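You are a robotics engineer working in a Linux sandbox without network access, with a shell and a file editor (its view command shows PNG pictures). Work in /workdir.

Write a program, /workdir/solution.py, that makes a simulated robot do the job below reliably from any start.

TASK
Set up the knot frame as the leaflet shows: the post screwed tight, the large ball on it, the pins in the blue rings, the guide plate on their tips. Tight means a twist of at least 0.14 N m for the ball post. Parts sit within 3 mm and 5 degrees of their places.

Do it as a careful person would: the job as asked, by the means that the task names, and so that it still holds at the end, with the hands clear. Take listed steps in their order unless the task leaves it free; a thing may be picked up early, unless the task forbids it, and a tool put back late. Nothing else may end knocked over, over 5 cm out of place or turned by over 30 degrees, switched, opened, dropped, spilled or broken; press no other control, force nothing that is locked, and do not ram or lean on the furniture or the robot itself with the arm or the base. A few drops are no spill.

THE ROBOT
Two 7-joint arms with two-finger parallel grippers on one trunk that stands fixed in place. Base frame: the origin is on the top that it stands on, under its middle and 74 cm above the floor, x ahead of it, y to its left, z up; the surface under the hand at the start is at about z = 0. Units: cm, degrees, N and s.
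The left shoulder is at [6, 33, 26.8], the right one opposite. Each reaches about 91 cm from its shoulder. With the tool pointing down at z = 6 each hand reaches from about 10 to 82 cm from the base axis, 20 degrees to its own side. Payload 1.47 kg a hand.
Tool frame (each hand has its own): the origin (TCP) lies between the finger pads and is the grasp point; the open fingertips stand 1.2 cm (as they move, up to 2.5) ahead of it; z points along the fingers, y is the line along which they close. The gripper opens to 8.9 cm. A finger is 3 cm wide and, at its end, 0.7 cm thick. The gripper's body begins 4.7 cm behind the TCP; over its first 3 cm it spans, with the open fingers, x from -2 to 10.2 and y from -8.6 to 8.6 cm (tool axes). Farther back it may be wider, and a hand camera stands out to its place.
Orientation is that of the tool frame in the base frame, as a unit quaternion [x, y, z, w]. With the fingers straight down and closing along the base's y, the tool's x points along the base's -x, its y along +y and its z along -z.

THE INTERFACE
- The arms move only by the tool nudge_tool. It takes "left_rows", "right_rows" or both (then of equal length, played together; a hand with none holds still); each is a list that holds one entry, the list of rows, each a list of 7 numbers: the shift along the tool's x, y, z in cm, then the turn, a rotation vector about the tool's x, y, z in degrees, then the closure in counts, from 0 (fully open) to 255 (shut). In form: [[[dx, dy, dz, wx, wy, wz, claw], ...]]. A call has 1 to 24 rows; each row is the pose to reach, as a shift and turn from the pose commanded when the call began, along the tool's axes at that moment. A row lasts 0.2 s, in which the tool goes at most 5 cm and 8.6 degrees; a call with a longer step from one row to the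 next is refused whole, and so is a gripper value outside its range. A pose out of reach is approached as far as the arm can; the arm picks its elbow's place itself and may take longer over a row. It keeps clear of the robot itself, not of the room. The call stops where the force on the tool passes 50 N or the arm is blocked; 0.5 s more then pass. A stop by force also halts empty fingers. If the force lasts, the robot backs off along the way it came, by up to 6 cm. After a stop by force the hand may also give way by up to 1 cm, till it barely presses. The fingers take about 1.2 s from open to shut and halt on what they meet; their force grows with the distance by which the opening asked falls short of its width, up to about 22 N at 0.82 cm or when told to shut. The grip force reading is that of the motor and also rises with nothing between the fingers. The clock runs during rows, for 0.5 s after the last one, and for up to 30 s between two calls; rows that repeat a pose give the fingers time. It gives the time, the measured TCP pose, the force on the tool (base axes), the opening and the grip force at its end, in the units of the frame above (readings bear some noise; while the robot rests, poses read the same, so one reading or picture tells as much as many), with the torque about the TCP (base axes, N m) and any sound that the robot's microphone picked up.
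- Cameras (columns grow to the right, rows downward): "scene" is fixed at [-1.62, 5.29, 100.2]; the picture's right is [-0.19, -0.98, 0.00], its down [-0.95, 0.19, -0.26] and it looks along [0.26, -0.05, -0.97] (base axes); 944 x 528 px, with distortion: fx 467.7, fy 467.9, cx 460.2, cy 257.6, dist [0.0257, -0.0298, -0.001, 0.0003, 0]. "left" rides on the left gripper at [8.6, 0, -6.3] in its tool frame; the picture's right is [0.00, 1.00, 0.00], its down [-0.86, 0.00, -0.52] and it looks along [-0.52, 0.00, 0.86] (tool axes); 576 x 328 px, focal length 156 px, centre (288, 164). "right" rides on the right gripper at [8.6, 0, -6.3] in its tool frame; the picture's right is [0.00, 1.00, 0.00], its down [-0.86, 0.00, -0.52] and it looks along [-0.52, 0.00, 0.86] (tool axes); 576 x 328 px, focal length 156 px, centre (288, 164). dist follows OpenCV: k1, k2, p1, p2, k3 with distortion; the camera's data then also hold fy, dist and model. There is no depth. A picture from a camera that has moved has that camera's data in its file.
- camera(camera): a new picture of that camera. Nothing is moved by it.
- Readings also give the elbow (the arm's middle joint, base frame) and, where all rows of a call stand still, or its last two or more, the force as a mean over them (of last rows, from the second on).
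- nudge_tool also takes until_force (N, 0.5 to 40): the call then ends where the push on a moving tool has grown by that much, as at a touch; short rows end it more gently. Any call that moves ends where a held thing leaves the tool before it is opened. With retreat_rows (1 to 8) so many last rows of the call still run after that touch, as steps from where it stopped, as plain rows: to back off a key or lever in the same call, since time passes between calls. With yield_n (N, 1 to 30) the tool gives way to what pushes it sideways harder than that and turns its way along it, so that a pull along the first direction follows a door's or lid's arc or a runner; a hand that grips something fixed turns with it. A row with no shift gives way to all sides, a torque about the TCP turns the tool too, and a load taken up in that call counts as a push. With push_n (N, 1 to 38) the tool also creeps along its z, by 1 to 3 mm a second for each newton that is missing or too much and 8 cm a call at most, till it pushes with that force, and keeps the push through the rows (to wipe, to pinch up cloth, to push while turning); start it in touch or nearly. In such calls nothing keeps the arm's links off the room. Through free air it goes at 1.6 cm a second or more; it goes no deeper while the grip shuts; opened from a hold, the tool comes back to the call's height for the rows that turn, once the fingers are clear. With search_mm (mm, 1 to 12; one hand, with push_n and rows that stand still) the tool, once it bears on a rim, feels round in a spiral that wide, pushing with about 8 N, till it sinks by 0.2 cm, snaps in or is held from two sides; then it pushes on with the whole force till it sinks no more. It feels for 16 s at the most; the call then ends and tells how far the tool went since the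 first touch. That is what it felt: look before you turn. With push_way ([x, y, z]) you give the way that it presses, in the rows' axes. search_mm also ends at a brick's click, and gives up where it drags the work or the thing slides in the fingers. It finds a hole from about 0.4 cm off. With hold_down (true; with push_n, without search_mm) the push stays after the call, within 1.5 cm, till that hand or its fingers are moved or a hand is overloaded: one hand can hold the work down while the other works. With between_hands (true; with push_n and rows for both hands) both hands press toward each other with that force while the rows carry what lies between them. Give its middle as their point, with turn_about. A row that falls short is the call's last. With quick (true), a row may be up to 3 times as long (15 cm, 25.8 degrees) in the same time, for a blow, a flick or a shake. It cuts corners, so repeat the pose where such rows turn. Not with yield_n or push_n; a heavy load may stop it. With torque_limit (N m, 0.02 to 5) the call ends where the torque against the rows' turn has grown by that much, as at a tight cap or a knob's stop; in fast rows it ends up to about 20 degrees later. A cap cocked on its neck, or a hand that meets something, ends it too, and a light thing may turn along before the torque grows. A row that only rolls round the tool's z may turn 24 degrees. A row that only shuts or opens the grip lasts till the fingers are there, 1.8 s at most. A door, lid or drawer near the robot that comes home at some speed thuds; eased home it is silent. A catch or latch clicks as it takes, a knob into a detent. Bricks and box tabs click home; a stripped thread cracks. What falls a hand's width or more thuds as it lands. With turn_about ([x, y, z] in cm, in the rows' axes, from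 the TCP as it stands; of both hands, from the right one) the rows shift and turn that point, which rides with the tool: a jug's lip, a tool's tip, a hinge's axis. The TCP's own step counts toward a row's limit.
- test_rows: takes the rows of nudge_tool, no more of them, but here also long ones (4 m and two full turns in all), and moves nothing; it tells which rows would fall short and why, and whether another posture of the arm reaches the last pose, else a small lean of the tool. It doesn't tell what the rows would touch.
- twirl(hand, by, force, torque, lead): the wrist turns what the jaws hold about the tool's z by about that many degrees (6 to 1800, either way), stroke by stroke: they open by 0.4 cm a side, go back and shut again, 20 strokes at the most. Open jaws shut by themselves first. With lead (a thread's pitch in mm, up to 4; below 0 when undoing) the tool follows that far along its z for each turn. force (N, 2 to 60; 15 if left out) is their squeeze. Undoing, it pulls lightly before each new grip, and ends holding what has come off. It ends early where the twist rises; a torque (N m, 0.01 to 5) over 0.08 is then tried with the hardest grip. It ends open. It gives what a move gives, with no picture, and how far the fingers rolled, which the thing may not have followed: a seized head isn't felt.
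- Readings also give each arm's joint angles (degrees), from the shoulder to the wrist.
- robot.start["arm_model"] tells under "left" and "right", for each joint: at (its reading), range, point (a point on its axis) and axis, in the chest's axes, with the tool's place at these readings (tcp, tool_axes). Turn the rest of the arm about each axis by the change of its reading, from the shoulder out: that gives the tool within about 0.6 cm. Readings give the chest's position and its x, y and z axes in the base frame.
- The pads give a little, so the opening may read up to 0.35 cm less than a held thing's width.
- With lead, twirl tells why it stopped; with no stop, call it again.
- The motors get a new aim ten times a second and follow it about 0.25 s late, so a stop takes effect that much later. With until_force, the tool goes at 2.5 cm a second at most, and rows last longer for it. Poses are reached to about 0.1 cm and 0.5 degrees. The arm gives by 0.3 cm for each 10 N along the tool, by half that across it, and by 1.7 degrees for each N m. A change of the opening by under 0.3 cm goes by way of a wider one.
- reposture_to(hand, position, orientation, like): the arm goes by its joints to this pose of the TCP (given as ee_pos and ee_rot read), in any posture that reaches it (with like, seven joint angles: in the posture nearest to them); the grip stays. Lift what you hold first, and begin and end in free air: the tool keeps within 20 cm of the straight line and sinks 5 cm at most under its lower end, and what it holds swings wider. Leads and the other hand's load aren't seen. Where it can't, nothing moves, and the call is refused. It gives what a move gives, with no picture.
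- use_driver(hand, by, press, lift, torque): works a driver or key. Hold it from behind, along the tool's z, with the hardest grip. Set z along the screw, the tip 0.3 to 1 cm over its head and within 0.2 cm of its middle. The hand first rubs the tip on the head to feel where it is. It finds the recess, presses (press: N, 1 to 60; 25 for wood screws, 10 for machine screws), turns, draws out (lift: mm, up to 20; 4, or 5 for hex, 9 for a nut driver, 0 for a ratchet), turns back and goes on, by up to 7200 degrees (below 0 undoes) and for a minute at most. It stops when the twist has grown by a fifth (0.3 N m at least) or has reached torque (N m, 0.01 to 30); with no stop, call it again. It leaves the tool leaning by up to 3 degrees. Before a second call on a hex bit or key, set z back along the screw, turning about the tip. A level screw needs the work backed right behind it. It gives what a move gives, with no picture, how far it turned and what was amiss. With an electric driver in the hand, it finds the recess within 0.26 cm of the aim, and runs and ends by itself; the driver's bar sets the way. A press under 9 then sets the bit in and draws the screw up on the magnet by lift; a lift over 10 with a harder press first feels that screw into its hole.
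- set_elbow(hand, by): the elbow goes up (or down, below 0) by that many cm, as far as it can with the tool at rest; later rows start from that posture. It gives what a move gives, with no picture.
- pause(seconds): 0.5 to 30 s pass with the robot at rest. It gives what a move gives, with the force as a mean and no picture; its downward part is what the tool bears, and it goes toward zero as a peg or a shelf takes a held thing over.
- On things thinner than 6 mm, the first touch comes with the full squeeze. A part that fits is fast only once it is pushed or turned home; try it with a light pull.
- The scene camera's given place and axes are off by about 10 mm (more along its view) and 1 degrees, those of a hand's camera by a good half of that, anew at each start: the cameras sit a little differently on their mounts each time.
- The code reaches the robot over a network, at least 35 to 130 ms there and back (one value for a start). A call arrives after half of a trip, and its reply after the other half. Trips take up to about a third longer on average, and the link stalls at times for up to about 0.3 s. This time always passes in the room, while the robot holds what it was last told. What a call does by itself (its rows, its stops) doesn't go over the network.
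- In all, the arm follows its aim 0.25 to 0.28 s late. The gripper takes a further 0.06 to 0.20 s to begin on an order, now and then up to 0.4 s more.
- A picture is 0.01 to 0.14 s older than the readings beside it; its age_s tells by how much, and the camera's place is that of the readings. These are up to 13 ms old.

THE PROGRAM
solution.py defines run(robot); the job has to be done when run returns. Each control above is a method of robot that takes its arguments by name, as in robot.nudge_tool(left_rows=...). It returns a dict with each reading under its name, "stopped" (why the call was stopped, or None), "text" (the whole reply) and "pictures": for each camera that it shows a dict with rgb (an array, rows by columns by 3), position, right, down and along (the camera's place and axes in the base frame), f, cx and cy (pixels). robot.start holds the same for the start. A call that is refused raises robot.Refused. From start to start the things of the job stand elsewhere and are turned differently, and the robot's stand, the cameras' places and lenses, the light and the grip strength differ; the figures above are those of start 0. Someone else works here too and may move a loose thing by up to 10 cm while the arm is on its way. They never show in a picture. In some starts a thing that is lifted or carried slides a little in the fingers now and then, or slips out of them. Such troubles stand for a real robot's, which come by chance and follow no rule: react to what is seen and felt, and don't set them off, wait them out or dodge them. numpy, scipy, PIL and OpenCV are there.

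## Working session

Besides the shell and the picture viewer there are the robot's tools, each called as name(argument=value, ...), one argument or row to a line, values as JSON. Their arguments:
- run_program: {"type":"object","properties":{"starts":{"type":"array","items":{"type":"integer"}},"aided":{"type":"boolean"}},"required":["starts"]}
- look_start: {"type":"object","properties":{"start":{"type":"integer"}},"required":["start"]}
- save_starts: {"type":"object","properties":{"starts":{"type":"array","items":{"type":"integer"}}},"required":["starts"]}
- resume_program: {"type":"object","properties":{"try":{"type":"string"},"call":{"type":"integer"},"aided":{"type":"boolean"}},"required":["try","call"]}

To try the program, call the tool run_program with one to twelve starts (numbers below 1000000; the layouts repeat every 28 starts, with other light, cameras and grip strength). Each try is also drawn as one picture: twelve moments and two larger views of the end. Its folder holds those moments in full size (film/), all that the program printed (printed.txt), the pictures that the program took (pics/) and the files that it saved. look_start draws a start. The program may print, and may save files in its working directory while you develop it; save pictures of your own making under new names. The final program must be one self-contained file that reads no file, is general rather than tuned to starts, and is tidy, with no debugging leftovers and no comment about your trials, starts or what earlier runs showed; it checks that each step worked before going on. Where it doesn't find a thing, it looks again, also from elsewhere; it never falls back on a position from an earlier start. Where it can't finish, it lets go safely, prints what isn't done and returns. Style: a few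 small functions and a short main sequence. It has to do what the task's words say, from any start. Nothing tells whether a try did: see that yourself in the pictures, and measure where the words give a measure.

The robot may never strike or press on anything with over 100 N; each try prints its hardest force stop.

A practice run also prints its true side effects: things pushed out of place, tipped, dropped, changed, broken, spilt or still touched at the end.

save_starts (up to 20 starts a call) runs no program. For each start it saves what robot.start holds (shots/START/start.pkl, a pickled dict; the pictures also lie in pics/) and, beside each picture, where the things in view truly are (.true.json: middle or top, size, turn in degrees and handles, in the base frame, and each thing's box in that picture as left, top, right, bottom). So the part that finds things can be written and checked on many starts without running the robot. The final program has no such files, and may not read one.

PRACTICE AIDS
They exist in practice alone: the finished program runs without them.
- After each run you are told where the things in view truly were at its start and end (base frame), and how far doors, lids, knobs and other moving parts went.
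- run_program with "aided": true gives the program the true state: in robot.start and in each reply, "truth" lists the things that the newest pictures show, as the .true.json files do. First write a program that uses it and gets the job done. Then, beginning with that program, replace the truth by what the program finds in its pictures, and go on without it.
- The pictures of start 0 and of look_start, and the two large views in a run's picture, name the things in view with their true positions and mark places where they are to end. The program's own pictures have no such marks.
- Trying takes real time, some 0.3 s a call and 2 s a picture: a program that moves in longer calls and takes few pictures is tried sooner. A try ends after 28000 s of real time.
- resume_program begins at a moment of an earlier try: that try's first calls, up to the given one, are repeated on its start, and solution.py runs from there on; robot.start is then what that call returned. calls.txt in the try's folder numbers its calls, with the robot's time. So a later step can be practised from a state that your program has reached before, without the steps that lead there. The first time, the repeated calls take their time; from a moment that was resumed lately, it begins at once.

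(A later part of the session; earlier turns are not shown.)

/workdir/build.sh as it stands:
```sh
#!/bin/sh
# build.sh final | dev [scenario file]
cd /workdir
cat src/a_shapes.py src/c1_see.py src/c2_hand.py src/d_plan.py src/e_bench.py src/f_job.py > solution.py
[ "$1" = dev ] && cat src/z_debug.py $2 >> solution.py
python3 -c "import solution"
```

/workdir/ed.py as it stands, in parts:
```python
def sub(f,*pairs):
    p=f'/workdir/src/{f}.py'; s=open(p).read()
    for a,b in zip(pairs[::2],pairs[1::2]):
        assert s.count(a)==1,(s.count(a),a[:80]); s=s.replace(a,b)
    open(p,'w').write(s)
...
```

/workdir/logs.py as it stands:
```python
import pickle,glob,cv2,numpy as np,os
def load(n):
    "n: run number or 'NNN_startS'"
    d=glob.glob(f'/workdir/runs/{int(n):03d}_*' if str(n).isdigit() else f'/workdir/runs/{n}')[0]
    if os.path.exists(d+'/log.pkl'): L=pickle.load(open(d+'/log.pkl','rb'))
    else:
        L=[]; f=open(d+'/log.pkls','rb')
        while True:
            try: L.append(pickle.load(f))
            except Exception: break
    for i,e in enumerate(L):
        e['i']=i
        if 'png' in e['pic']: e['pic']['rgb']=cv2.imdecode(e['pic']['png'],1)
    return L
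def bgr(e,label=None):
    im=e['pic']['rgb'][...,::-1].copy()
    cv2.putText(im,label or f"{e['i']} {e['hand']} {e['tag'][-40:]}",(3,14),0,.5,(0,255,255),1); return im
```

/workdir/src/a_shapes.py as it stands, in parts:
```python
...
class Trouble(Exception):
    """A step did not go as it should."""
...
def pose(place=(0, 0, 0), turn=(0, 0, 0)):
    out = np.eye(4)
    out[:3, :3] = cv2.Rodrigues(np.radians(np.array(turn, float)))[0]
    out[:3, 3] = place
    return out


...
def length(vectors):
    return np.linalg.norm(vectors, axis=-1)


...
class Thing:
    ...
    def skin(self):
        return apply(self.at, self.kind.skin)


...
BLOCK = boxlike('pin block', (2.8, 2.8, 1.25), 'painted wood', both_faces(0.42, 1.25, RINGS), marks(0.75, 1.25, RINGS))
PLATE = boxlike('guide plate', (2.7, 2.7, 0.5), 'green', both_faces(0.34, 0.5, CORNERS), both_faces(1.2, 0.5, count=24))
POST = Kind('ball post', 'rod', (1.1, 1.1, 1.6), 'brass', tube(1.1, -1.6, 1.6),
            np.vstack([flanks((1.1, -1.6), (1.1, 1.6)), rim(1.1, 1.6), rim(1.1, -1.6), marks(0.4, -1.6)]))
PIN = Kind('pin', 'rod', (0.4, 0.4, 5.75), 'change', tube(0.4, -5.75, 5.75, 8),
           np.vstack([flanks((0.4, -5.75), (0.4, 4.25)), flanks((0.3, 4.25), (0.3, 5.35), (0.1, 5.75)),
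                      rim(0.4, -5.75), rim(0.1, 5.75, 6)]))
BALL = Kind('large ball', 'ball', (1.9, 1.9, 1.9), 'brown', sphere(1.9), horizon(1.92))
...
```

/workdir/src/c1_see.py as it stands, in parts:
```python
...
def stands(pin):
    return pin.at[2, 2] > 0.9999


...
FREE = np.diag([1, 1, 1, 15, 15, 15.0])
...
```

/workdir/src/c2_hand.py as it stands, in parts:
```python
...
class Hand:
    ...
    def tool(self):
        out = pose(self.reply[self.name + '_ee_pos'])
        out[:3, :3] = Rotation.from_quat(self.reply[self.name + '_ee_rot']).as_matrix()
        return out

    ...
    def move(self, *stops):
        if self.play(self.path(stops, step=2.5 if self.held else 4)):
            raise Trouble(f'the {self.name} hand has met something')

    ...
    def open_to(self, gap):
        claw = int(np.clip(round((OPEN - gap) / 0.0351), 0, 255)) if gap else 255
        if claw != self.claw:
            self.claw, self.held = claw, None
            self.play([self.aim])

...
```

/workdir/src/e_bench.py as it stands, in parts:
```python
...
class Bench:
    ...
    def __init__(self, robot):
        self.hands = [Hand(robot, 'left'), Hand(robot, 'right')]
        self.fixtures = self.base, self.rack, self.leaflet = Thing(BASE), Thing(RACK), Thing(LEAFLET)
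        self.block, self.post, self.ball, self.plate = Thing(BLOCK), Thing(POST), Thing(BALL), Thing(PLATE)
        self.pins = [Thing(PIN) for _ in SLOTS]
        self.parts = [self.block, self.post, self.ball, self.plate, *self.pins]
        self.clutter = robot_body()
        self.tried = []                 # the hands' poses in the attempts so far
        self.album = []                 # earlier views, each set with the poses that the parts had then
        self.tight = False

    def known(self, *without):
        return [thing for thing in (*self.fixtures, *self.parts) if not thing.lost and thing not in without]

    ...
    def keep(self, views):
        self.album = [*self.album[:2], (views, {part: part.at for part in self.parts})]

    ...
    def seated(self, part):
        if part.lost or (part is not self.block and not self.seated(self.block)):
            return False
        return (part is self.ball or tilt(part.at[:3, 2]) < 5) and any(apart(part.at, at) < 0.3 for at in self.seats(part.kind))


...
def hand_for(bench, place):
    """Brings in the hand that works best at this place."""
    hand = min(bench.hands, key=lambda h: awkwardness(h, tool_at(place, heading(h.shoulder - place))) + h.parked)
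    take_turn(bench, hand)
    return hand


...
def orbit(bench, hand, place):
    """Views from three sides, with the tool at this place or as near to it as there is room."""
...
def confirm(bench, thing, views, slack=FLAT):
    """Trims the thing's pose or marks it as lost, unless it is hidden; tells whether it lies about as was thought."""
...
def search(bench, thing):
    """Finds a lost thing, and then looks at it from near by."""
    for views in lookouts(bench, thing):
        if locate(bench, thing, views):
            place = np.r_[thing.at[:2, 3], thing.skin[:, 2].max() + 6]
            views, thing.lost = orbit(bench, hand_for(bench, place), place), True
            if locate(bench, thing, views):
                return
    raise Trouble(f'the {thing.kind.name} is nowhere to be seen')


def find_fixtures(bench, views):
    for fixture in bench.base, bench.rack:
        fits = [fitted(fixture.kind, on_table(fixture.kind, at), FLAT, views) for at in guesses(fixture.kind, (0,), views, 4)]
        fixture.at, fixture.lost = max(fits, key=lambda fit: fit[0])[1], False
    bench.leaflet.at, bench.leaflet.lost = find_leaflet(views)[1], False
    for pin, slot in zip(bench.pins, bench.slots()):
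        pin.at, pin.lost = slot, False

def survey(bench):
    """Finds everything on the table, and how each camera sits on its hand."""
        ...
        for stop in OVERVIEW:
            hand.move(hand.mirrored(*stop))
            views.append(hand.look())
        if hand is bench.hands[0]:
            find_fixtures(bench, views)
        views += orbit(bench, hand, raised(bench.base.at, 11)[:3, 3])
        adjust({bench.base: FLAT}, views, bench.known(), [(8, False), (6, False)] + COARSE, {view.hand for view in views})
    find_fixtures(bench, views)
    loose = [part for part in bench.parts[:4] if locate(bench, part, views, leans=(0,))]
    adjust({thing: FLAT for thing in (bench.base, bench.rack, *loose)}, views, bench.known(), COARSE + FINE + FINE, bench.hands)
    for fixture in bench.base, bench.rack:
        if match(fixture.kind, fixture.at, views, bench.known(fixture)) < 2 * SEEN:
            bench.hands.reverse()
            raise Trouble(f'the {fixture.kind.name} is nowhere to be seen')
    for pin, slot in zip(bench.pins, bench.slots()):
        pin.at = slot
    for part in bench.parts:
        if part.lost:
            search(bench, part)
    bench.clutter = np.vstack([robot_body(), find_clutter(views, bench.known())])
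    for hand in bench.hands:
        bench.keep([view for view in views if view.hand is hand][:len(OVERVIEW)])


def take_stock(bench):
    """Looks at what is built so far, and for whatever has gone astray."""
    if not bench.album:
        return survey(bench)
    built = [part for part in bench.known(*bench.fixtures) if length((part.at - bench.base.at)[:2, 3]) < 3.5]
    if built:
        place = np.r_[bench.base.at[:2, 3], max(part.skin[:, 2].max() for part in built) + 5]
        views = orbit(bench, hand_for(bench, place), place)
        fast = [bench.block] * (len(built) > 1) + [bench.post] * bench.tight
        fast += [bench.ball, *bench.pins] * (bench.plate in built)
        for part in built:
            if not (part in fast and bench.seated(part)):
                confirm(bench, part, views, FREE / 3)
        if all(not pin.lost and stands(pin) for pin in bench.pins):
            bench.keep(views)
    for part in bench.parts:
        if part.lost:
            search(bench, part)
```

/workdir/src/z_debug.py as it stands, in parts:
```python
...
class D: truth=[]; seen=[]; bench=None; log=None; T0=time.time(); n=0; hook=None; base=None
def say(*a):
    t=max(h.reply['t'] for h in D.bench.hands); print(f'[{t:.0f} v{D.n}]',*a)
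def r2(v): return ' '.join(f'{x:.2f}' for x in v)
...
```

View /workdir/runs/035_start207/film.png

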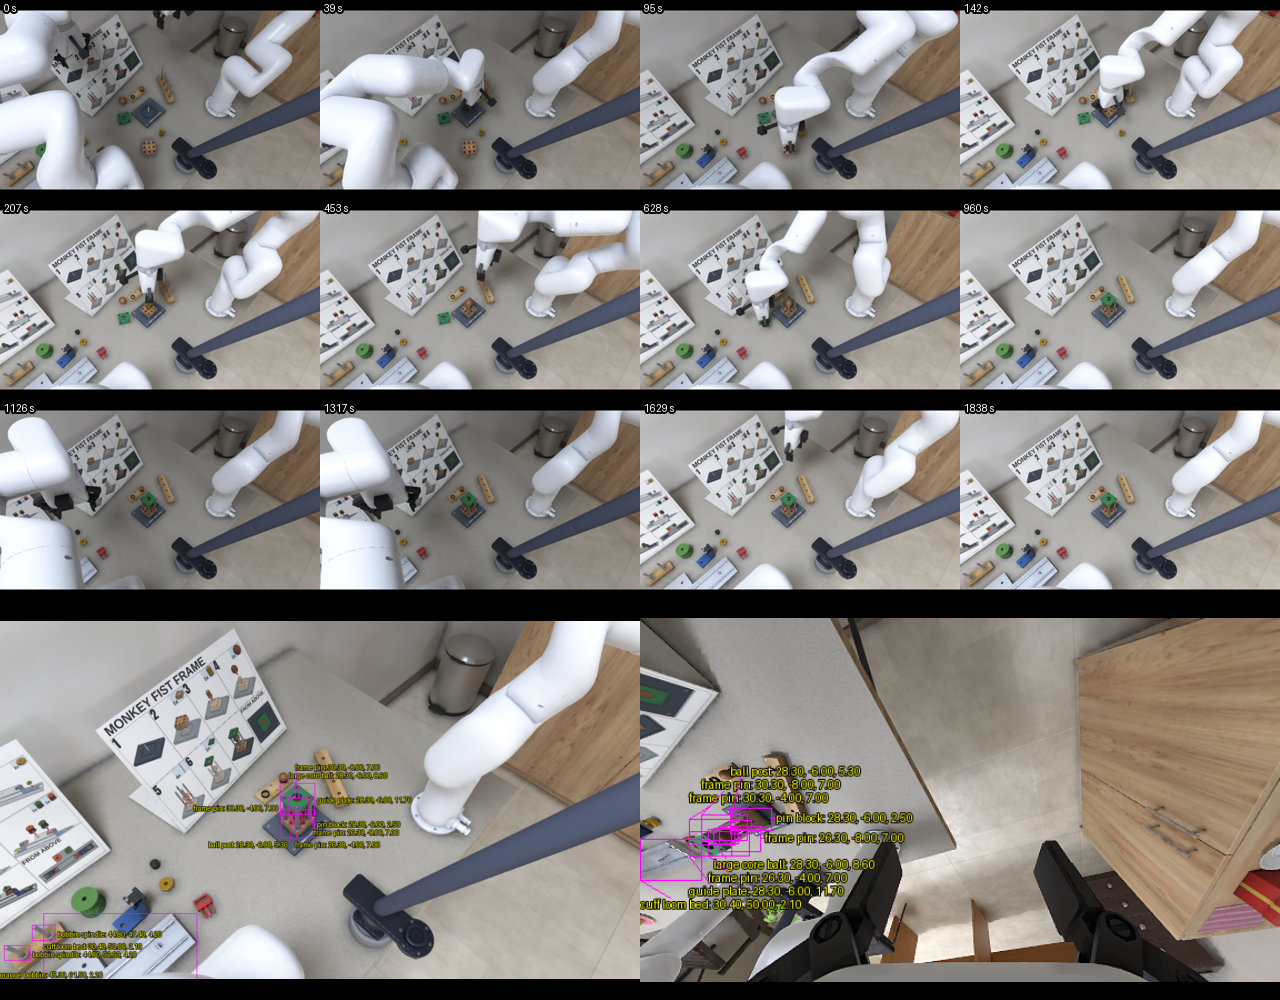

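```bash
cd /workdir; ls runs/035_start207 runs/035_start207/pics | head -150; cat runs/035_start207/printed.txt; grep -n "camera" runs/035_start207/calls.txt | sed -n 30,110p | cut -c1-80
```

```text
runs/035_start207:
calls.txt
film
film.png
pics
printed.txt
solution.py

runs/035_start207/pics:
000_left.json
000_left.png
000_right.json
000_right.png
000_scene.json
000_scene.png
011_left.json
011_left.png
014_left.json
014_left.png
016_left.json
016_left.png
020_left.json
020_left.png
023_left.json
023_left.png
027_left.json
027_left.png
037_right.json
037_right.png
040_right.json
040_right.png
042_right.json
042_right.png
046_right.json
046_right.png
049_right.json
049_right.png
053_right.json
053_right.png
062_right.json
062_right.png
064_right.json
064_right.png
067_right.json
067_right.png
070_right.json
070_right.png
074_right.json
074_right.png
094_right.json
094_right.png
097_right.json
097_right.png
1001_right.json
1001_right.png
1004_right.json
1004_right.png
1007_right.json
1007_right.png
1010_right.json
1010_right.png
1013_right.json
1013_right.png
1016_right.json
1016_right.png
101_right.json
101_right.png
1024_left.json
1024_left.png
1027_left.json
1027_left.png
1030_left.json
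1030_left.png
1039_right.json
1039_right.png
1042_right.json
1042_right.png
1045_right.json
1045_right.png
1048_right.json
1048_right.png
1051_right.json
1051_right.png
1054_right.json
1054_right.png
1062_left.json
1062_left.png
1065_left.json
1065_left.png
1068_left.json
1068_left.png
1071_left.json
1071_left.png
1074_left.json
1074_left.png
1077_left.json
1077_left.png
1080_left.json
1080_left.png
1083_left.json
1083_left.png
1086_left.json
1086_left.png
1089_left.json
1089_left.png
108_right.json
108_right.png
1092_left.json
1092_left.png
1095_left.json
1095_left.png
1104_right.json
1104_right.png
1107_right.json
1107_right.png
1110_right.json
1110_right.png
111_right.json
111_right.png
113_right.json
113_right.png
116_right.json
116_right.png
120_right.json
120_right.png
131_right.json
131_right.png
135_right.json
135_right.png
138_right.json
138_right.png
144_right.json
144_right.png
146_right.json
146_right.png
148_right.json
148_right.png
158_right.json
158_right.png
161_right.json
161_right.png
165_right.json
165_right.png
172_right.json
172_right.png
174_right.json
174_right.png
176_right.json
176_right.png
181_right.json
Trouble: the guide plate is not in the fingers
Trouble: the large ball is nowhere to be seen
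Trouble: the large ball is nowhere to be seen
Trouble: the large ball is nowhere to be seen
Trouble: the large ball is nowhere to be seen
Trouble: the large ball is nowhere to be seen
Trouble: the large ball is nowhere to be seen
Not done: the large ball on the post
Not done: the pins in the blue rings
Not done: the guide plate on their tips
120:120 213.8 s camera
122:122 216.8 s camera
130:130 332.2 s camera
133:133 337.7 s camera
136:136 343.2 s camera
143:143 352.0 s camera
145:145 355.4 s camera
147:147 358.4 s camera
151:151 363.8 s camera
154:154 366.9 s camera
163:163 383.1 s camera
166:166 388.6 s camera
169:169 394.1 s camera
176:176 400.5 s camera
178:178 403.9 s camera
180:180 407.0 s camera
195:195 438.0 s camera
198:198 442.3 s camera
201:201 447.2 s camera
209:209 459.0 s camera
211:211 462.5 s camera
213:213 465.5 s camera
228:228 497.7 s camera
231:231 502.6 s camera
234:234 506.9 s camera
241:241 513.0 s camera
243:243 516.5 s camera
245:245 519.5 s camera
259:259 547.9 s camera
262:262 552.8 s camera
265:265 558.3 s camera
272:272 566.8 s camera
274:274 570.3 s camera
276:276 573.3 s camera
290:290 602.2 s camera
293:293 607.7 s camera
296:296 613.2 s camera
303:303 621.5 s camera
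305:305 625.0 s camera
307:307 628.0 s camera
310:310 631.8 s camera
313:313 636.0 s camera
322:322 651.5 s camera
325:325 657.0 s camera
328:328 662.5 s camera
334:334 672.2 s camera
337:337 676.5 s camera
340:340 680.8 s camera
343:343 682.7 s camera
346:346 687.0 s camera
349:349 691.2 s camera
357:357 710.0 s camera
360:360 714.4 s camera
363:363 718.7 s camera
371:371 736.7 s camera
374:374 741.0 s camera
377:377 745.2 s camera
380:380 748.2 s camera
383:383 752.5 s camera
386:386 756.6 s camera
394:394 776.8 s camera
397:397 781.1 s camera
400:400 785.4 s camera
403:403 788.6 s camera
406:406 792.7 s camera
409:409 797.0 s camera
412:412 800.0 s camera
415:415 804.3 s camera
418:418 808.6 s camera
421:421 811.4 s camera
424:424 815.7 s camera
427:427 819.9 s camera
435:435 837.8 s camera
438:438 842.1 s camera
441:441 846.3 s camera
445:445 851.3 s camera
448:448 856.8 s camera
451:451 862.3 s camera
454:454 864.5 s camera
457:457 868.8 s camera
460:460 873.1 s camera
```

```bash
cd /workdir; sed -n 305,330p runs/035_start207/calls.txt | cut -c1-200; ls runs/035_start207/pics | grep png | sort -n | sed -n 60,85p | tr '\n' ' '; cat sheet.py; cat off.py
```

```text
305 625.0 s camera
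306 628.0 s nudge_tool
307 628.0 s camera
308 629.8 s nudge_tool
309 631.8 s nudge_tool
310 631.8 s camera
311 632.0 s test_rows
312 636.0 s nudge_tool
313 636.0 s camera
314 636.1 s test_rows
315 637.5 s nudge_tool
316 642.1 s nudge_tool
317 643.9 s nudge_tool
318 645.5 s nudge_tool
319 645.5 s test_rows
320 649.3 s nudge_tool
321 651.4 s nudge_tool
322 651.5 s camera
323 651.6 s test_rows
324 656.9 s nudge_tool
325 657.0 s camera
326 657.1 s test_rows
327 662.4 s nudge_tool
328 662.5 s camera
329 662.6 s test_rows
330 666.1 s nudge_tool
281_right.png 296_right.png 299_right.png 302_right.png 310_right.png 312_right.png 314_right.png 329_right.png 332_right.png 335_right.png 342_right.png 344_right.png 347_right.png 350_right.png 353_right.png 362_right.png 365_right.png 369_right.png 375_right.png 378_right.png 381_right.png 384_right.png 387_right.png 390_right.png 399_left.png 402_left.png import sys,cv2,numpy as np
def sheet(files,out,cols=3,s=1.0):
    ims=[]
    for f in files:
        im=cv2.imread(f) if isinstance(f,str) else f
        im=cv2.resize(im,None,fx=s,fy=s,interpolation=cv2.INTER_CUBIC if s>1 else cv2.INTER_AREA)
        if isinstance(f,str): cv2.putText(im,f.split('/')[-1][:-4],(3,14),0,0.5,(0,255,255),1)
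        ims.append(im)
    H=max(i.shape[0] for i in ims);W=max(i.shape[1] for i in ims)
    ims=[cv2.copyMakeBorder(i,0,H-i.shape[0],0,W-i.shape[1],0) for i in ims]
    while len(ims)%cols: ims.append(np.zeros_like(ims[0]))
    cv2.imwrite(out,np.vstack([np.hstack(ims[i:i+cols]) for i in range(0,len(ims),cols)]))
if __name__=='__main__': sheet(sys.argv[4:],sys.argv[1],int(sys.argv[2]),float(sys.argv[3]))
import numpy as np,cv2,time,types,sys
from logs import load,bgr
from sheet import sheet
np.set_printoptions(suppress=True,precision=2,linewidth=200)
exec(''.join(open(f'src/{f}.py').read() for f in('a_shapes','c1_see','c2_hand','d_plan','e_bench','f_job')))
KINDS={k.name:k for k in(BASE,RACK,LEAFLET,BLOCK,POST,BALL,PLATE,PIN)}
NAMES={BLOCK:'pin block',POST:'ball post',BALL:'large core ball',PLATE:'guide plate',PIN:'frame pin'}
def view(L,i):
    e=L[i]; m=[x['mount'] for x in L if x['hand']==e['hand']][-1]
    class H: tool,gap,holder,mount=e['tool'],e['gap'],e['holder'],m
    v=View(H,e['pic']); v.e=e; return v
def belief(e): return [Thing(KINDS[n],a,l) for n,a,l in e['belief']]
def known(e): return [t for t in belief(e) if not t.lost]
def draw(v,things,s=3,box=None,others=(),inner=True):
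    im=cv2.resize(v.rgb[...,::-1].astype(np.uint8),None,fx=s,fy=s,interpolation=cv2.INTER_CUBIC)
    for t in things:
        p,px,ac,_=v.outline(t.kind,t.at,[o for o in list(things)+list(others) if o is not t],inner)
        for q in px: cv2.circle(im,tuple(np.round(((q+.5)*s-.5)*16).astype(int)),12,(0,255,0),-1,cv2.LINE_AA,4)
    if box:
        c=(v.pixels(things[0].at[:3,3])*s).astype(int); c=np.clip(c,box//2,np.array(im.shape[1::-1])-box//2); im=im[c[1]-box//2:c[1]+box//2,c[0]-box//2:c[0]+box//2]
    cv2.putText(im,str(v.e['i']),(3,14),0,.5,(0,255,255),1)
    return im
class FakeRobot:
    class Refused(Exception): pass
def bench_at(L,i,parked=(False,False)):
    b=Bench.__new__(Bench); T=belief(L[i])
    b.fixtures=b.base,b.rack,b.leaflet=T[:3]; b.parts=T[3:]; b.block,b.post,b.ball,b.plate=T[3:7]; b.pins=T[7:]
    cl=[e['clutter'] for e in L if e.get('clutter') is not None]; b.clutter=cl[0].astype(float) if cl else robot_body(); b.tried=[]; b.surveyed=True; b.tight=False
    b.hands=[]
    for n,p in zip(('left','right'),parked):
        h=Hand.__new__(Hand); h.name=n; h.side=1 if n=='left' else -1; h.shoulder=np.array([6,33.*h.side,26.8]); h.parked=p; h.held=None; b.hands.append(h)
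    return b
def replay_views(L,idx):
    H={n:types.SimpleNamespace(mount=np.zeros(6)) for n in('left','right')}
    class HH:
        def __init__(s,n): s.name=n; s.mount=np.zeros(6)
    H={n:HH(n) for n in('left','right')}; V=[]
    for i in idx:
        e=L[i]; h=H[e['hand']]; h.tool,h.gap,h.holder=e['tool'],e['gap'],e['holder']; v=View(h,e['pic']); v.e=e; V.append(v)
    return V,list(H.values())
```

```bash
cd /workdir; python3 sheet.py o.png 3 0.9 $(for i in 314 329 332 335 342 344 347 350 353 362 365 369; do echo runs/035_start207/pics/${i}_right.png; done)
```

```text
(no output)
```

View /workdir/o.png

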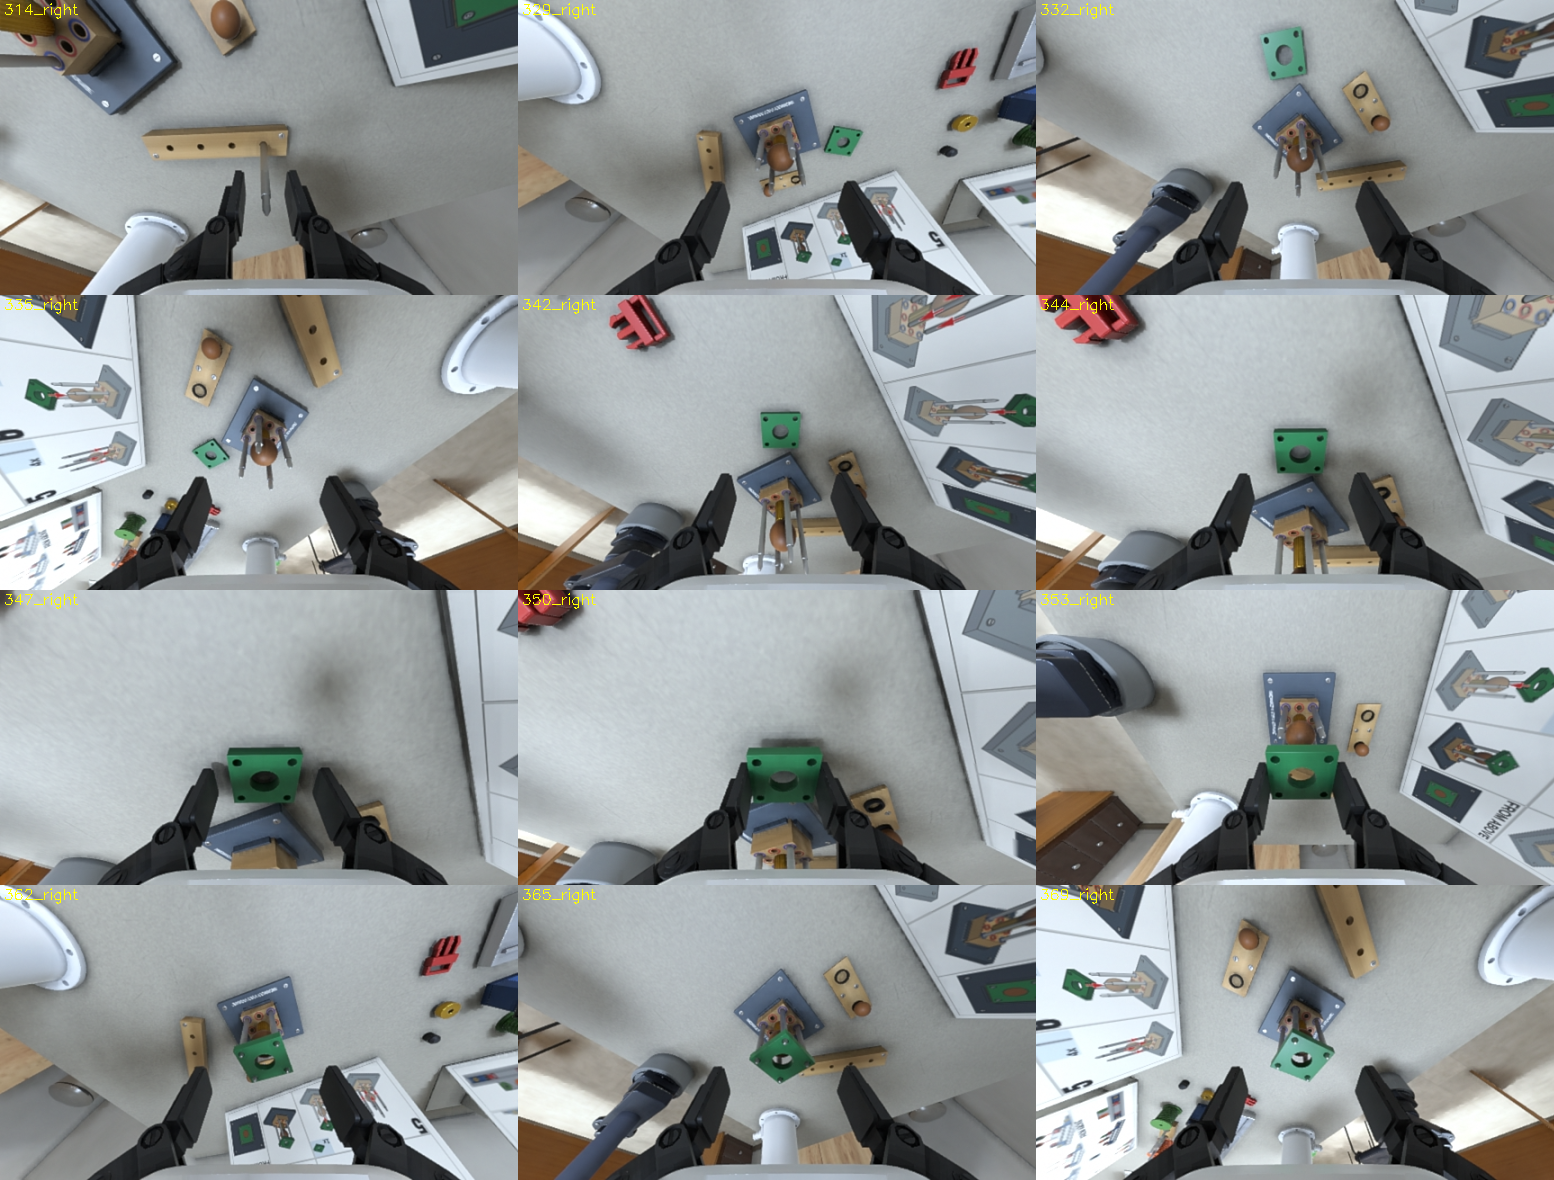

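```bash
cd /workdir; cat src/z_debug.py; grep -n -B14 "in the way" runs/034_start193/dbg.txt | cut -c1-220 | head -60
```

```text
# ---- development only
import pickle, sys, time, traceback
NAMES={BLOCK:'pin block',POST:'ball post',BALL:'large core ball',PLATE:'guide plate',PIN:'frame pin'}
class D: truth=[]; seen=[]; bench=None; log=None; T0=time.time(); n=0; hook=None; base=None
def say(*a):
    t=max(h.reply['t'] for h in D.bench.hands); print(f'[{t:.0f} v{D.n}]',*a)
def r2(v): return ' '.join(f'{x:.2f}' for x in v)
def true_of(thing):
    if thing.kind in(BASE,RACK):
        if D.base is None: return None
        return dict(centre=D.base+((-12.03,6.95,.6) if thing.kind is BASE else (-8.5,-9.1,1.1)),yaw=0 if thing.kind is BASE else -28,tilt=0)
    c=[t for t in D.seen if t['name']==NAMES.get(thing.kind)]
    return min(c,key=lambda t:length(t['centre']-thing.at[:3,3])) if c and thing.at is not None else None
def err(thing):
    t=true_of(thing)
    if t is None: return ''
    s='err '+r2(thing.at[:3,3]-t['centre'])
    if thing.kind.form=='box' and t['tilt']<5: s+=f" yaw {(heading(thing.at[:3,0])-t['yaw']+45)%90-45:.1f}"
    if thing.kind is not BALL and (t['tilt']>1 or tilt(thing.at[:3,2])>1): s+=f" tilt {tilt(thing.at[:3,2]):.1f}/{t['tilt']}"
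    if thing.kind.form=='rod' and t['tilt']>10: s+=f" head {heading(thing.at[:3,2]):.0f}/{t['yaw']}"
    return s
def _wrap():
    G=globals()
    def wrap(owner,name):
        def deco(f):
            old=G[name] if owner is None else getattr(owner,name)
            new=lambda *a,**k:f(old,*a,**k)
            G.__setitem__(name,new) if owner is None else setattr(owner,name,new)
        return deco
    @wrap(Bench,'__init__')
    def _(old,s,robot): old(s,robot); D.bench=s; D.log=open('log.pkls','wb')
    @wrap(Hand,'look')
    def _(old,s):
        r=s.robot.camera(camera=s.name); pic=r['pictures'][s.name]; v=View(s,pic)
        D.truth=r.get('truth',[]); names={t['name'] for t in D.truth}
        D.seen=[t for t in D.seen if t['name'] not in names or (t['name']=='frame pin' and D.n-t['n']<3)]+[dict(t,n=D.n) for t in D.truth]
        for t in D.truth:
            if t['name']=='small core ball' and D.base is None: D.base=np.array(t['centre'])*(1,1,0)
        p={k:x for k,x in pic.items() if k!='rgb'}; p['png']=cv2.imencode('.png',pic['rgb'])[1]; b=D.bench
        pickle.dump(dict(tag=' '.join(f.name for f in traceback.extract_stack()[-7:-2] if f.name[0] not in '_<'),hand=s.name,pic=p,truth=D.truth,tool=s.tool,gap=s.gap,t=s.reply['t'],joints=s.joints,holder=s.holder,mount=s.mount,
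            belief=[(t.kind.name,t.at,t.lost) for t in(*b.fixtures,*b.parts)],clutter=b.clutter.astype(np.float16) if b.album and not hasattr(D,"cl") and not setattr(D,"cl",1) else None),D.log); D.log.flush(); D.n+=1
        return v
    @wrap(Hand,'play')
    def _(old,s,poses,**o):
        try: r=old(s,poses,**o)
        except Trouble: say('    lost at',r2(s.tool[:3,3]),'aim',r2(poses[-1][:3,3]),'gap',s.gap,str(s.reply['stopped'])[14:100]); raise
        if r: say('    stop',r2(s.tool[:3,3]),'aim',r2(poses[-1][:3,3]),'F',s.reply[s.name+'_ft_force'],'gap',s.gap,'' if 'as was asked' in str(s.reply['stopped']) else (s.reply['stopped'] or 'SHORT '+s.name+' J '+str(s.reply[s.name+'_joint angles']))[:140])
        return r
    @wrap(Hand,'reaches')
    def _(old,s,stops):
        r=old(s,stops)
        if not r and stops: y,l=yaw_and_lean(stops[-1]); say('    unreachable',s.name,len(stops),r2(stops[-1][:3,3]),round(y),l.round())
        return r
    @wrap(Hand,'unwind')
    def _(old,s,g):
        J=np.round(s.joints); t=s.tool; old(s,g)
        if abs(J[2])>40 or abs(J[4])>30 or not close(t,g,1,5): say('  UNWIND',s.name,J,np.round(s.joints),close(t,g,1,5))
    @wrap(Hand,'twirl')
    def _(old,s):
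        r=old(s); say('  twirl',r,str(s.reply['stopped'])[:200]); return r
    @wrap(None,'approach')
    def _(old,b,h,t,g,gap):
        y,l=yaw_and_lean(g); say(f"PICK {t.kind.name} at {r2(t.at[:3,3])} {h.name} yaw {y:.0f} lean {l[0]:.0f},{l[1]:.0f} open {gap:.1f} room {clearance(g,gap,b.obstacles(t)):.1f} real {time.time()-D.T0:.0f}")
        old(b,h,t,g,gap)
    @wrap(None,'ease_in')
    def _(old,h,goal,depth):
        y,l=yaw_and_lean(goal@inverse(h.grip)); say(f"  ease to {r2(goal[:3,3])} yaw {y:.0f} lean {l[0]:.0f},{l[1]:.0f}"); r=old(h,goal,depth); say('  ends' if r else '  NOT IN',r2((h.held.at-goal)[:3,3])); return r
    @wrap(None,'fitted')
    def _(old,*a,**k):
        r=old(*a,**k); D.score=r[0]; return r
    @wrap(None,'confirm')
    def _(old,b,t,views,*a):
        at=t.at; r=old(b,t,views,*a)
        if t.kind is PIN and at[2,2]>.999: D.score=match(PIN,at,views,b.known(t))+.15
        if not(r and D.score>(.4 if t.kind is PIN else .65) and apart(at,t.at)<.15) or len(views)>1 and t.kind in(BLOCK,PLATE): say(f'  confirm{len(views)} {t.kind.name} {D.score:.2f} {"moved %.2f"%apart(at,t.at) if r else "LOST"}',err(t))
        return r
    @wrap(None,'look_at_grip')
    def _(old,b,h):
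        at=h.held.at; old(b,h); tr=true_of(h.held)
        if D.score<.5 or apart(at,h.held.at)>.15 or (tr and length(h.held.at[:3,3]-tr['centre'])>.15): say(f'  grip {D.score:.2f} change',r2((h.held.at-at)[:3,3]),err(h.held))
    @wrap(None,'resting')
    def _(old,*a):
        r=old(*a); D.fits.append(round(float(r[0]),2)); return r
    @wrap(None,'locate')
    def _(old,b,t,views,*a,**k):
        D.fits=[]; t0=time.time(); r=old(b,t,views,*a,**k); (r and 'leans' in k) or say(f'  locate {t.kind.name}',r,D.fits,r2(t.at[:3,3]) if r else '',f'tilt {tilt(t.at[:3,2]):.0f}' if r else '',err(t),f'{time.time()-t0:.1f}s'); return r
    @wrap(None,'right_way_up')
    def _(old,kind,at,views,others,doubt):
        r=old(kind,at,views,others,doubt)
        if kind in(BLOCK,POST):
            s=[np.nansum([topness(kind,a,v,others) for v in views]) for a in(r,r@pose(turn=(0,180,0)))]
            if (doubt and r is not at) or (s[0]-s[1]<.03 and r[2,2]<.9): say('    signs',r2(s),'FLIP'*bool(doubt and r is not at))
        return r
    @wrap(None,'hold_out')
    def _(old,b,g,t,grips):
        r=old(b,g,t,grips); J=lambda h:[round(j) for j in h.reply[h.name+'_joint angles']]
        say('  held out',g.name,np.r_[yaw_and_lean(g.tool)].round(),'end' if grips is BY_THE_END else 'middle',np.r_[yaw_and_lean(r)].round(),'J7',J(g)[6],J(t)[6]); return r
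    @wrap(None,'take_over')
    def _(old,g,t,goal):
        old(g,t,goal); gap=t.gap; t.look(); say('  taken',gap,r2(t.grip[:3,3]),r2(t.grip[:3,2]),err(t.held))
    @wrap(Hand,'open_to')
    def _(old,s,g):
        old(s,g)
        if g==0 and any(f.name=='take_by_the_end' for f in traceback.extract_stack()) and not any(f.name=='grasp' for f in traceback.extract_stack()): say('    pinch',s.gap,r2(s.tool[:3,3]))
    @wrap(None,'shove')
    def _(old,b,t):
        say('SHOVE',t.kind.name,r2(t.at[:3,3])); r=old(b,t); say('  shoved',r); return r
    @wrap(None,'survey')
    def _(old,b):
        old(b); say('SURVEY',*[r2(h.mount)+' |' for h in b.hands])
        print('   ',*[t.kind.name[-5:]+err(t)[3:].replace(' 0.00','').replace('0.','.')+';' for t in b.known(b.leaflet) if t.kind is not PIN])
    @wrap(None,'run')
    def _(old,robot):
        np.set_printoptions(suppress=True); out=sys.stdout; sys.stdout=open('dbg.txt','w',buffering=1)
        try: G.get('scenario',old)(robot)
        except Exception: traceback.print_exc(file=sys.stdout); raise
        finally: print('real',round(time.time()-D.T0)); sys.stdout=out
_wrap()
1-[76 v12] SURVEY 0.53 0.25 0.67 -0.90 -0.13 -0.23 | -0.23 -0.06 0.64 0.28 0.80 -0.28 |
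2-    base .04 -.03 yaw -.0;  rack .01 -.03 yaw .2; block -.03 -.02 -.05 yaw .2;  post -.09;  ball -.09 .02; plate .05 .06 yaw .0;
3-[93 v12]   UNWIND right [-119.   47.  158.  134.  -16.   92.   15.] [ 26. -42.  -1. 134.  -0.  88.  -5.] True
4-[93 v12] PICK pin block at 14.17 8.28 1.25 right yaw -121 lean -0,0 open 8.2 room 2.4 real 86
5-[102 v14]   confirm1 pin block 0.00 LOST err 6.00 -7.35 -0.05 yaw -5.9
6-Trouble: the pin block does not lie as it did
7-[118 v17]   locate pin block True [0.73, 0.73, 0.73, 0.26, 0.26, 0.28, -0.07, -0.0] 8.18 15.59 1.25 tilt 0 err -0.02 -0.01 -0.05 yaw 0.1 1.1s
8-[151 v20]   locate pin block True [0.78, 0.78, 0.78, 0.32, 0.32, 0.17, -0.21, 0.78] 8.22 15.56 1.25 tilt 0 err 0.02 -0.04 -0.05 yaw 0.3 3.4s
9-[156 v20] PICK pin block at 8.22 15.56 1.25 left yaw 155 lean 0,-0 open 8.2 room 3.0 real 131
10:Trouble: something is in the way to the pin block
11-[178 v22]   UNWIND left [130. -86. -34. 126. -46. 129.  64.] [ 26. -42.  -1. 134.  -0.  88.  -5.] True
12-[192 v25]   locate pin block True [0.64, 0.64, 0.64, 0.29, 0.23, 0.32, -0.06, 0.64] 8.15 15.57 1.25 tilt 0 err -0.05 -0.03 -0.05 yaw -0.3 1.2s
13-[212 v28]   locate pin block True [0.78, 0.78, 0.78, 0.17, 0.36, 0.19, -0.21, 0.78] 8.23 15.58 1.25 tilt 0 err 0.03 -0.02 -0.05 yaw 0.3 2.5s
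14-[218 v28] PICK pin block at 8.23 15.58 1.25 left yaw -25 lean 0,-0 open 8.2 room 3.0 real 175
15:Trouble: something is in the way to the pin block
```

```bash
cd /workdir; cat scen/drop.py; ls scen; cat brief.sh
```

```text
DROPS={BLOCK:1,POST:1,BALL:0,PIN:4,PLATE:1}
_deliver=deliver
def deliver(bench,hand,goal,depth):
    thing=hand.held; rng=np.random.default_rng(int(abs(hand.tool[:3,3]).sum()*1000))
    if DROPS[thing.kind]<=0 or length((goal-bench.base.at)[:2,3])>4 or getattr(thing,'dropped',0)>=1: return _deliver(bench,hand,goal,depth)
    DROPS[thing.kind]-=1; thing.dropped=getattr(thing,'dropped',0)+1
    P=hand.path(route(hand,hand.tool,raised(goal,depth+2.5)@inverse(hand.grip),bench.obstacles(thing),thing),step=2.5); P+=P[-1:]*5
    k=rng.integers(2,len(P)-4)
    if k>14: hand.play(P[:k-12]); P=P[k-12:]; k=12
    P=P[:k+5]; rows=hand.rows(P)
    for r in rows[hand.name+'_rows'][0][k:]: r[6]=int((OPEN-thing.kind.width-.35)/.0351)
    hand.reply=hand.robot.nudge_tool(**rows); hand.follow(P[-1]); thing.at=hand.tool@hand.grip; hand.held=None; hand.claw=None; thing.lost=True
    say('FORCED DROP',thing.kind.name,r2(thing.at[:3,3]))
    raise Trouble(f'forced drop {rng.random():.3f}')
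dead.py
drag.py
drop.py
peck.py
posture.py
probe.py
reach.py
regrip.py
small.py
stuck.py
#!/bin/sh
# brief.sh NNN [start] [width]: only the events
for d in /workdir/runs/$1_start$2*; do echo "== $d"; grep "PICK\|DROP\|SHOVE\|UNWIND\|Trouble\|Not done\|NOT IN\|LOST\|locate\|Error\|^real\|lost at" $d/dbg.txt | grep -v "^Trouble: forced" | awk '/locate.*False/{n++;next} n{print "   (" n " not found)";n=0} {print}' | sed 's/ real [0-9]*$//; s/ 0\.00/ 0/g; s/ -0\.00/ 0/g; s/ [0-9.]*s$//; s/ v[0-9]*\]/]/; s/True \[.*\] //; s/FORCED //; s/ open .* room/ room/; s/ head .*//; s/\([0-9][0-9]\.[0-9]\)[0-9]/\1/g' | awk '/locate/{if(l)k=1; l=$0; next} l{print l; l=""} {print}' | cut -c1-${3:-110}; done
```

```bash
cd /workdir; cat ed.py; python3 - <<'E'
from ed import *
sub('e_bench', '''    raise Trouble(f'the {thing.kind.name} is nowhere to be seen')


def find_fixtures''', '''    raise Trouble(f'the {thing.kind.name} is nowhere to be seen')


def find_lost(bench, parts):
    for part in parts:
        if part.lost:
            search(bench, part)


def find_fixtures''')
sub('e_bench', '''    for part in bench.parts:
        if part.lost:
            search(bench, part)
    bench.clutter =''', '''    find_lost(bench, bench.parts)
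    bench.clutter =''')
s=open('src/e_bench.py').read()
s=s[:s.index('def take_stock')]+'''def inspect(bench, built):
    """Looks at the parts on the base from three sides; those that others hold fast are taken to be where they were."""
    place = np.r_[bench.base.at[:2, 3], max(part.skin[:, 2].max() for part in built) + 5]
    views = orbit(bench, hand_for(bench, place), place)
    fast = [bench.block] * (len(built) > 1) + [bench.post] * bench.tight + [bench.ball, *bench.pins] * (bench.plate in built)
    for part in built:
        if not (part in fast and bench.seated(part)):
            confirm(bench, part, views, FREE / 3)
    if all(not pin.lost and stands(pin) for pin in bench.pins):
        bench.keep(views)


def take_stock(bench):
    """Looks at what is built so far and for whatever has gone astray, first for what is large enough to hide other parts."""
    if not bench.album:
        return survey(bench)
    find_lost(bench, bench.bulky)
    built = [part for part in bench.known(*bench.fixtures) if length((part.at - bench.base.at)[:2, 3]) < 3.5]
    if built:
        inspect(bench, built)
    find_lost(bench, bench.parts)
'''
open('src/e_bench.py','w').write(s)
sub('e_bench','''        self.block, self.post, self.ball, self.plate = Thing(BLOCK), Thing(POST), Thing(BALL), Thing(PLATE)
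''','''        self.bulky = self.block, self.post, self.ball, self.plate = Thing(BLOCK), Thing(POST), Thing(BALL), Thing(PLATE)
''')
sub('e_bench','self.parts = [self.block, self.post, self.ball, self.plate, *self.pins]','self.parts = [*self.bulky, *self.pins]')
sub('e_bench','for part in bench.parts[:4] if','for part in bench.bulky if')
E
cat > scen/over.py <<'E'
DROPS={BLOCK:1,POST:1,BALL:1,PIN:1,PLATE:1}
_ease_in=ease_in
def ease_in(hand,goal,depth):
    thing=hand.held; bench=D.bench; rng=np.random.default_rng(int(abs(hand.tool[:3,3]).sum()*1000+hand.reply['t']*10))
    if DROPS[thing.kind]<=0 or length((goal-bench.base.at)[:2,3])>4 or (thing.kind is PIN and rng.random()<.6): return _ease_in(hand,goal,depth)
    DROPS[thing.kind]-=1
    off=np.r_[rng.normal(0,1,2)*rng.choice([0,.3,1.]),rng.uniform(-1,1.5)]
    hand.move(pose(off)@hand.aim); hand.open_to(hand.gap+.5); thing.lost=True
    say('FORCED DROP',thing.kind.name,r2(thing.at[:3,3]),'off',r2(off))
    raise Trouble(f'forced drop {rng.random():.3f}')
E
./build.sh dev scen/over.py
```

```text
def sub(f,*pairs):
    p=f'/workdir/src/{f}.py'; s=open(p).read()
    for a,b in zip(pairs[::2],pairs[1::2]):
        assert s.count(a)==1,(s.count(a),a[:80]); s=s.replace(a,b)
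    open(p,'w').write(s)
def func(f,name,new,indent=''):
    "replace a whole def"
    import re
    p=f'/workdir/src/{f}.py'; s=open(p).read()
    m=re.search(rf'^{indent}def {name}\(.*?(?=^\n*(?:{indent}\S|\S)(?<!\n\n\n\n)|\Z)'.replace('.*?','[^\n]*\n(?:(?:'+indent+'    [^\n]*)?\n)*?'),s,re.M); assert m,name
    s=s[:m.start()]+new.strip('\n')+('\n' if new.strip() else '')+s[m.end():]
    open(p,'w').write(re.sub(r'\n{4,}','\n\n\n',s))
```

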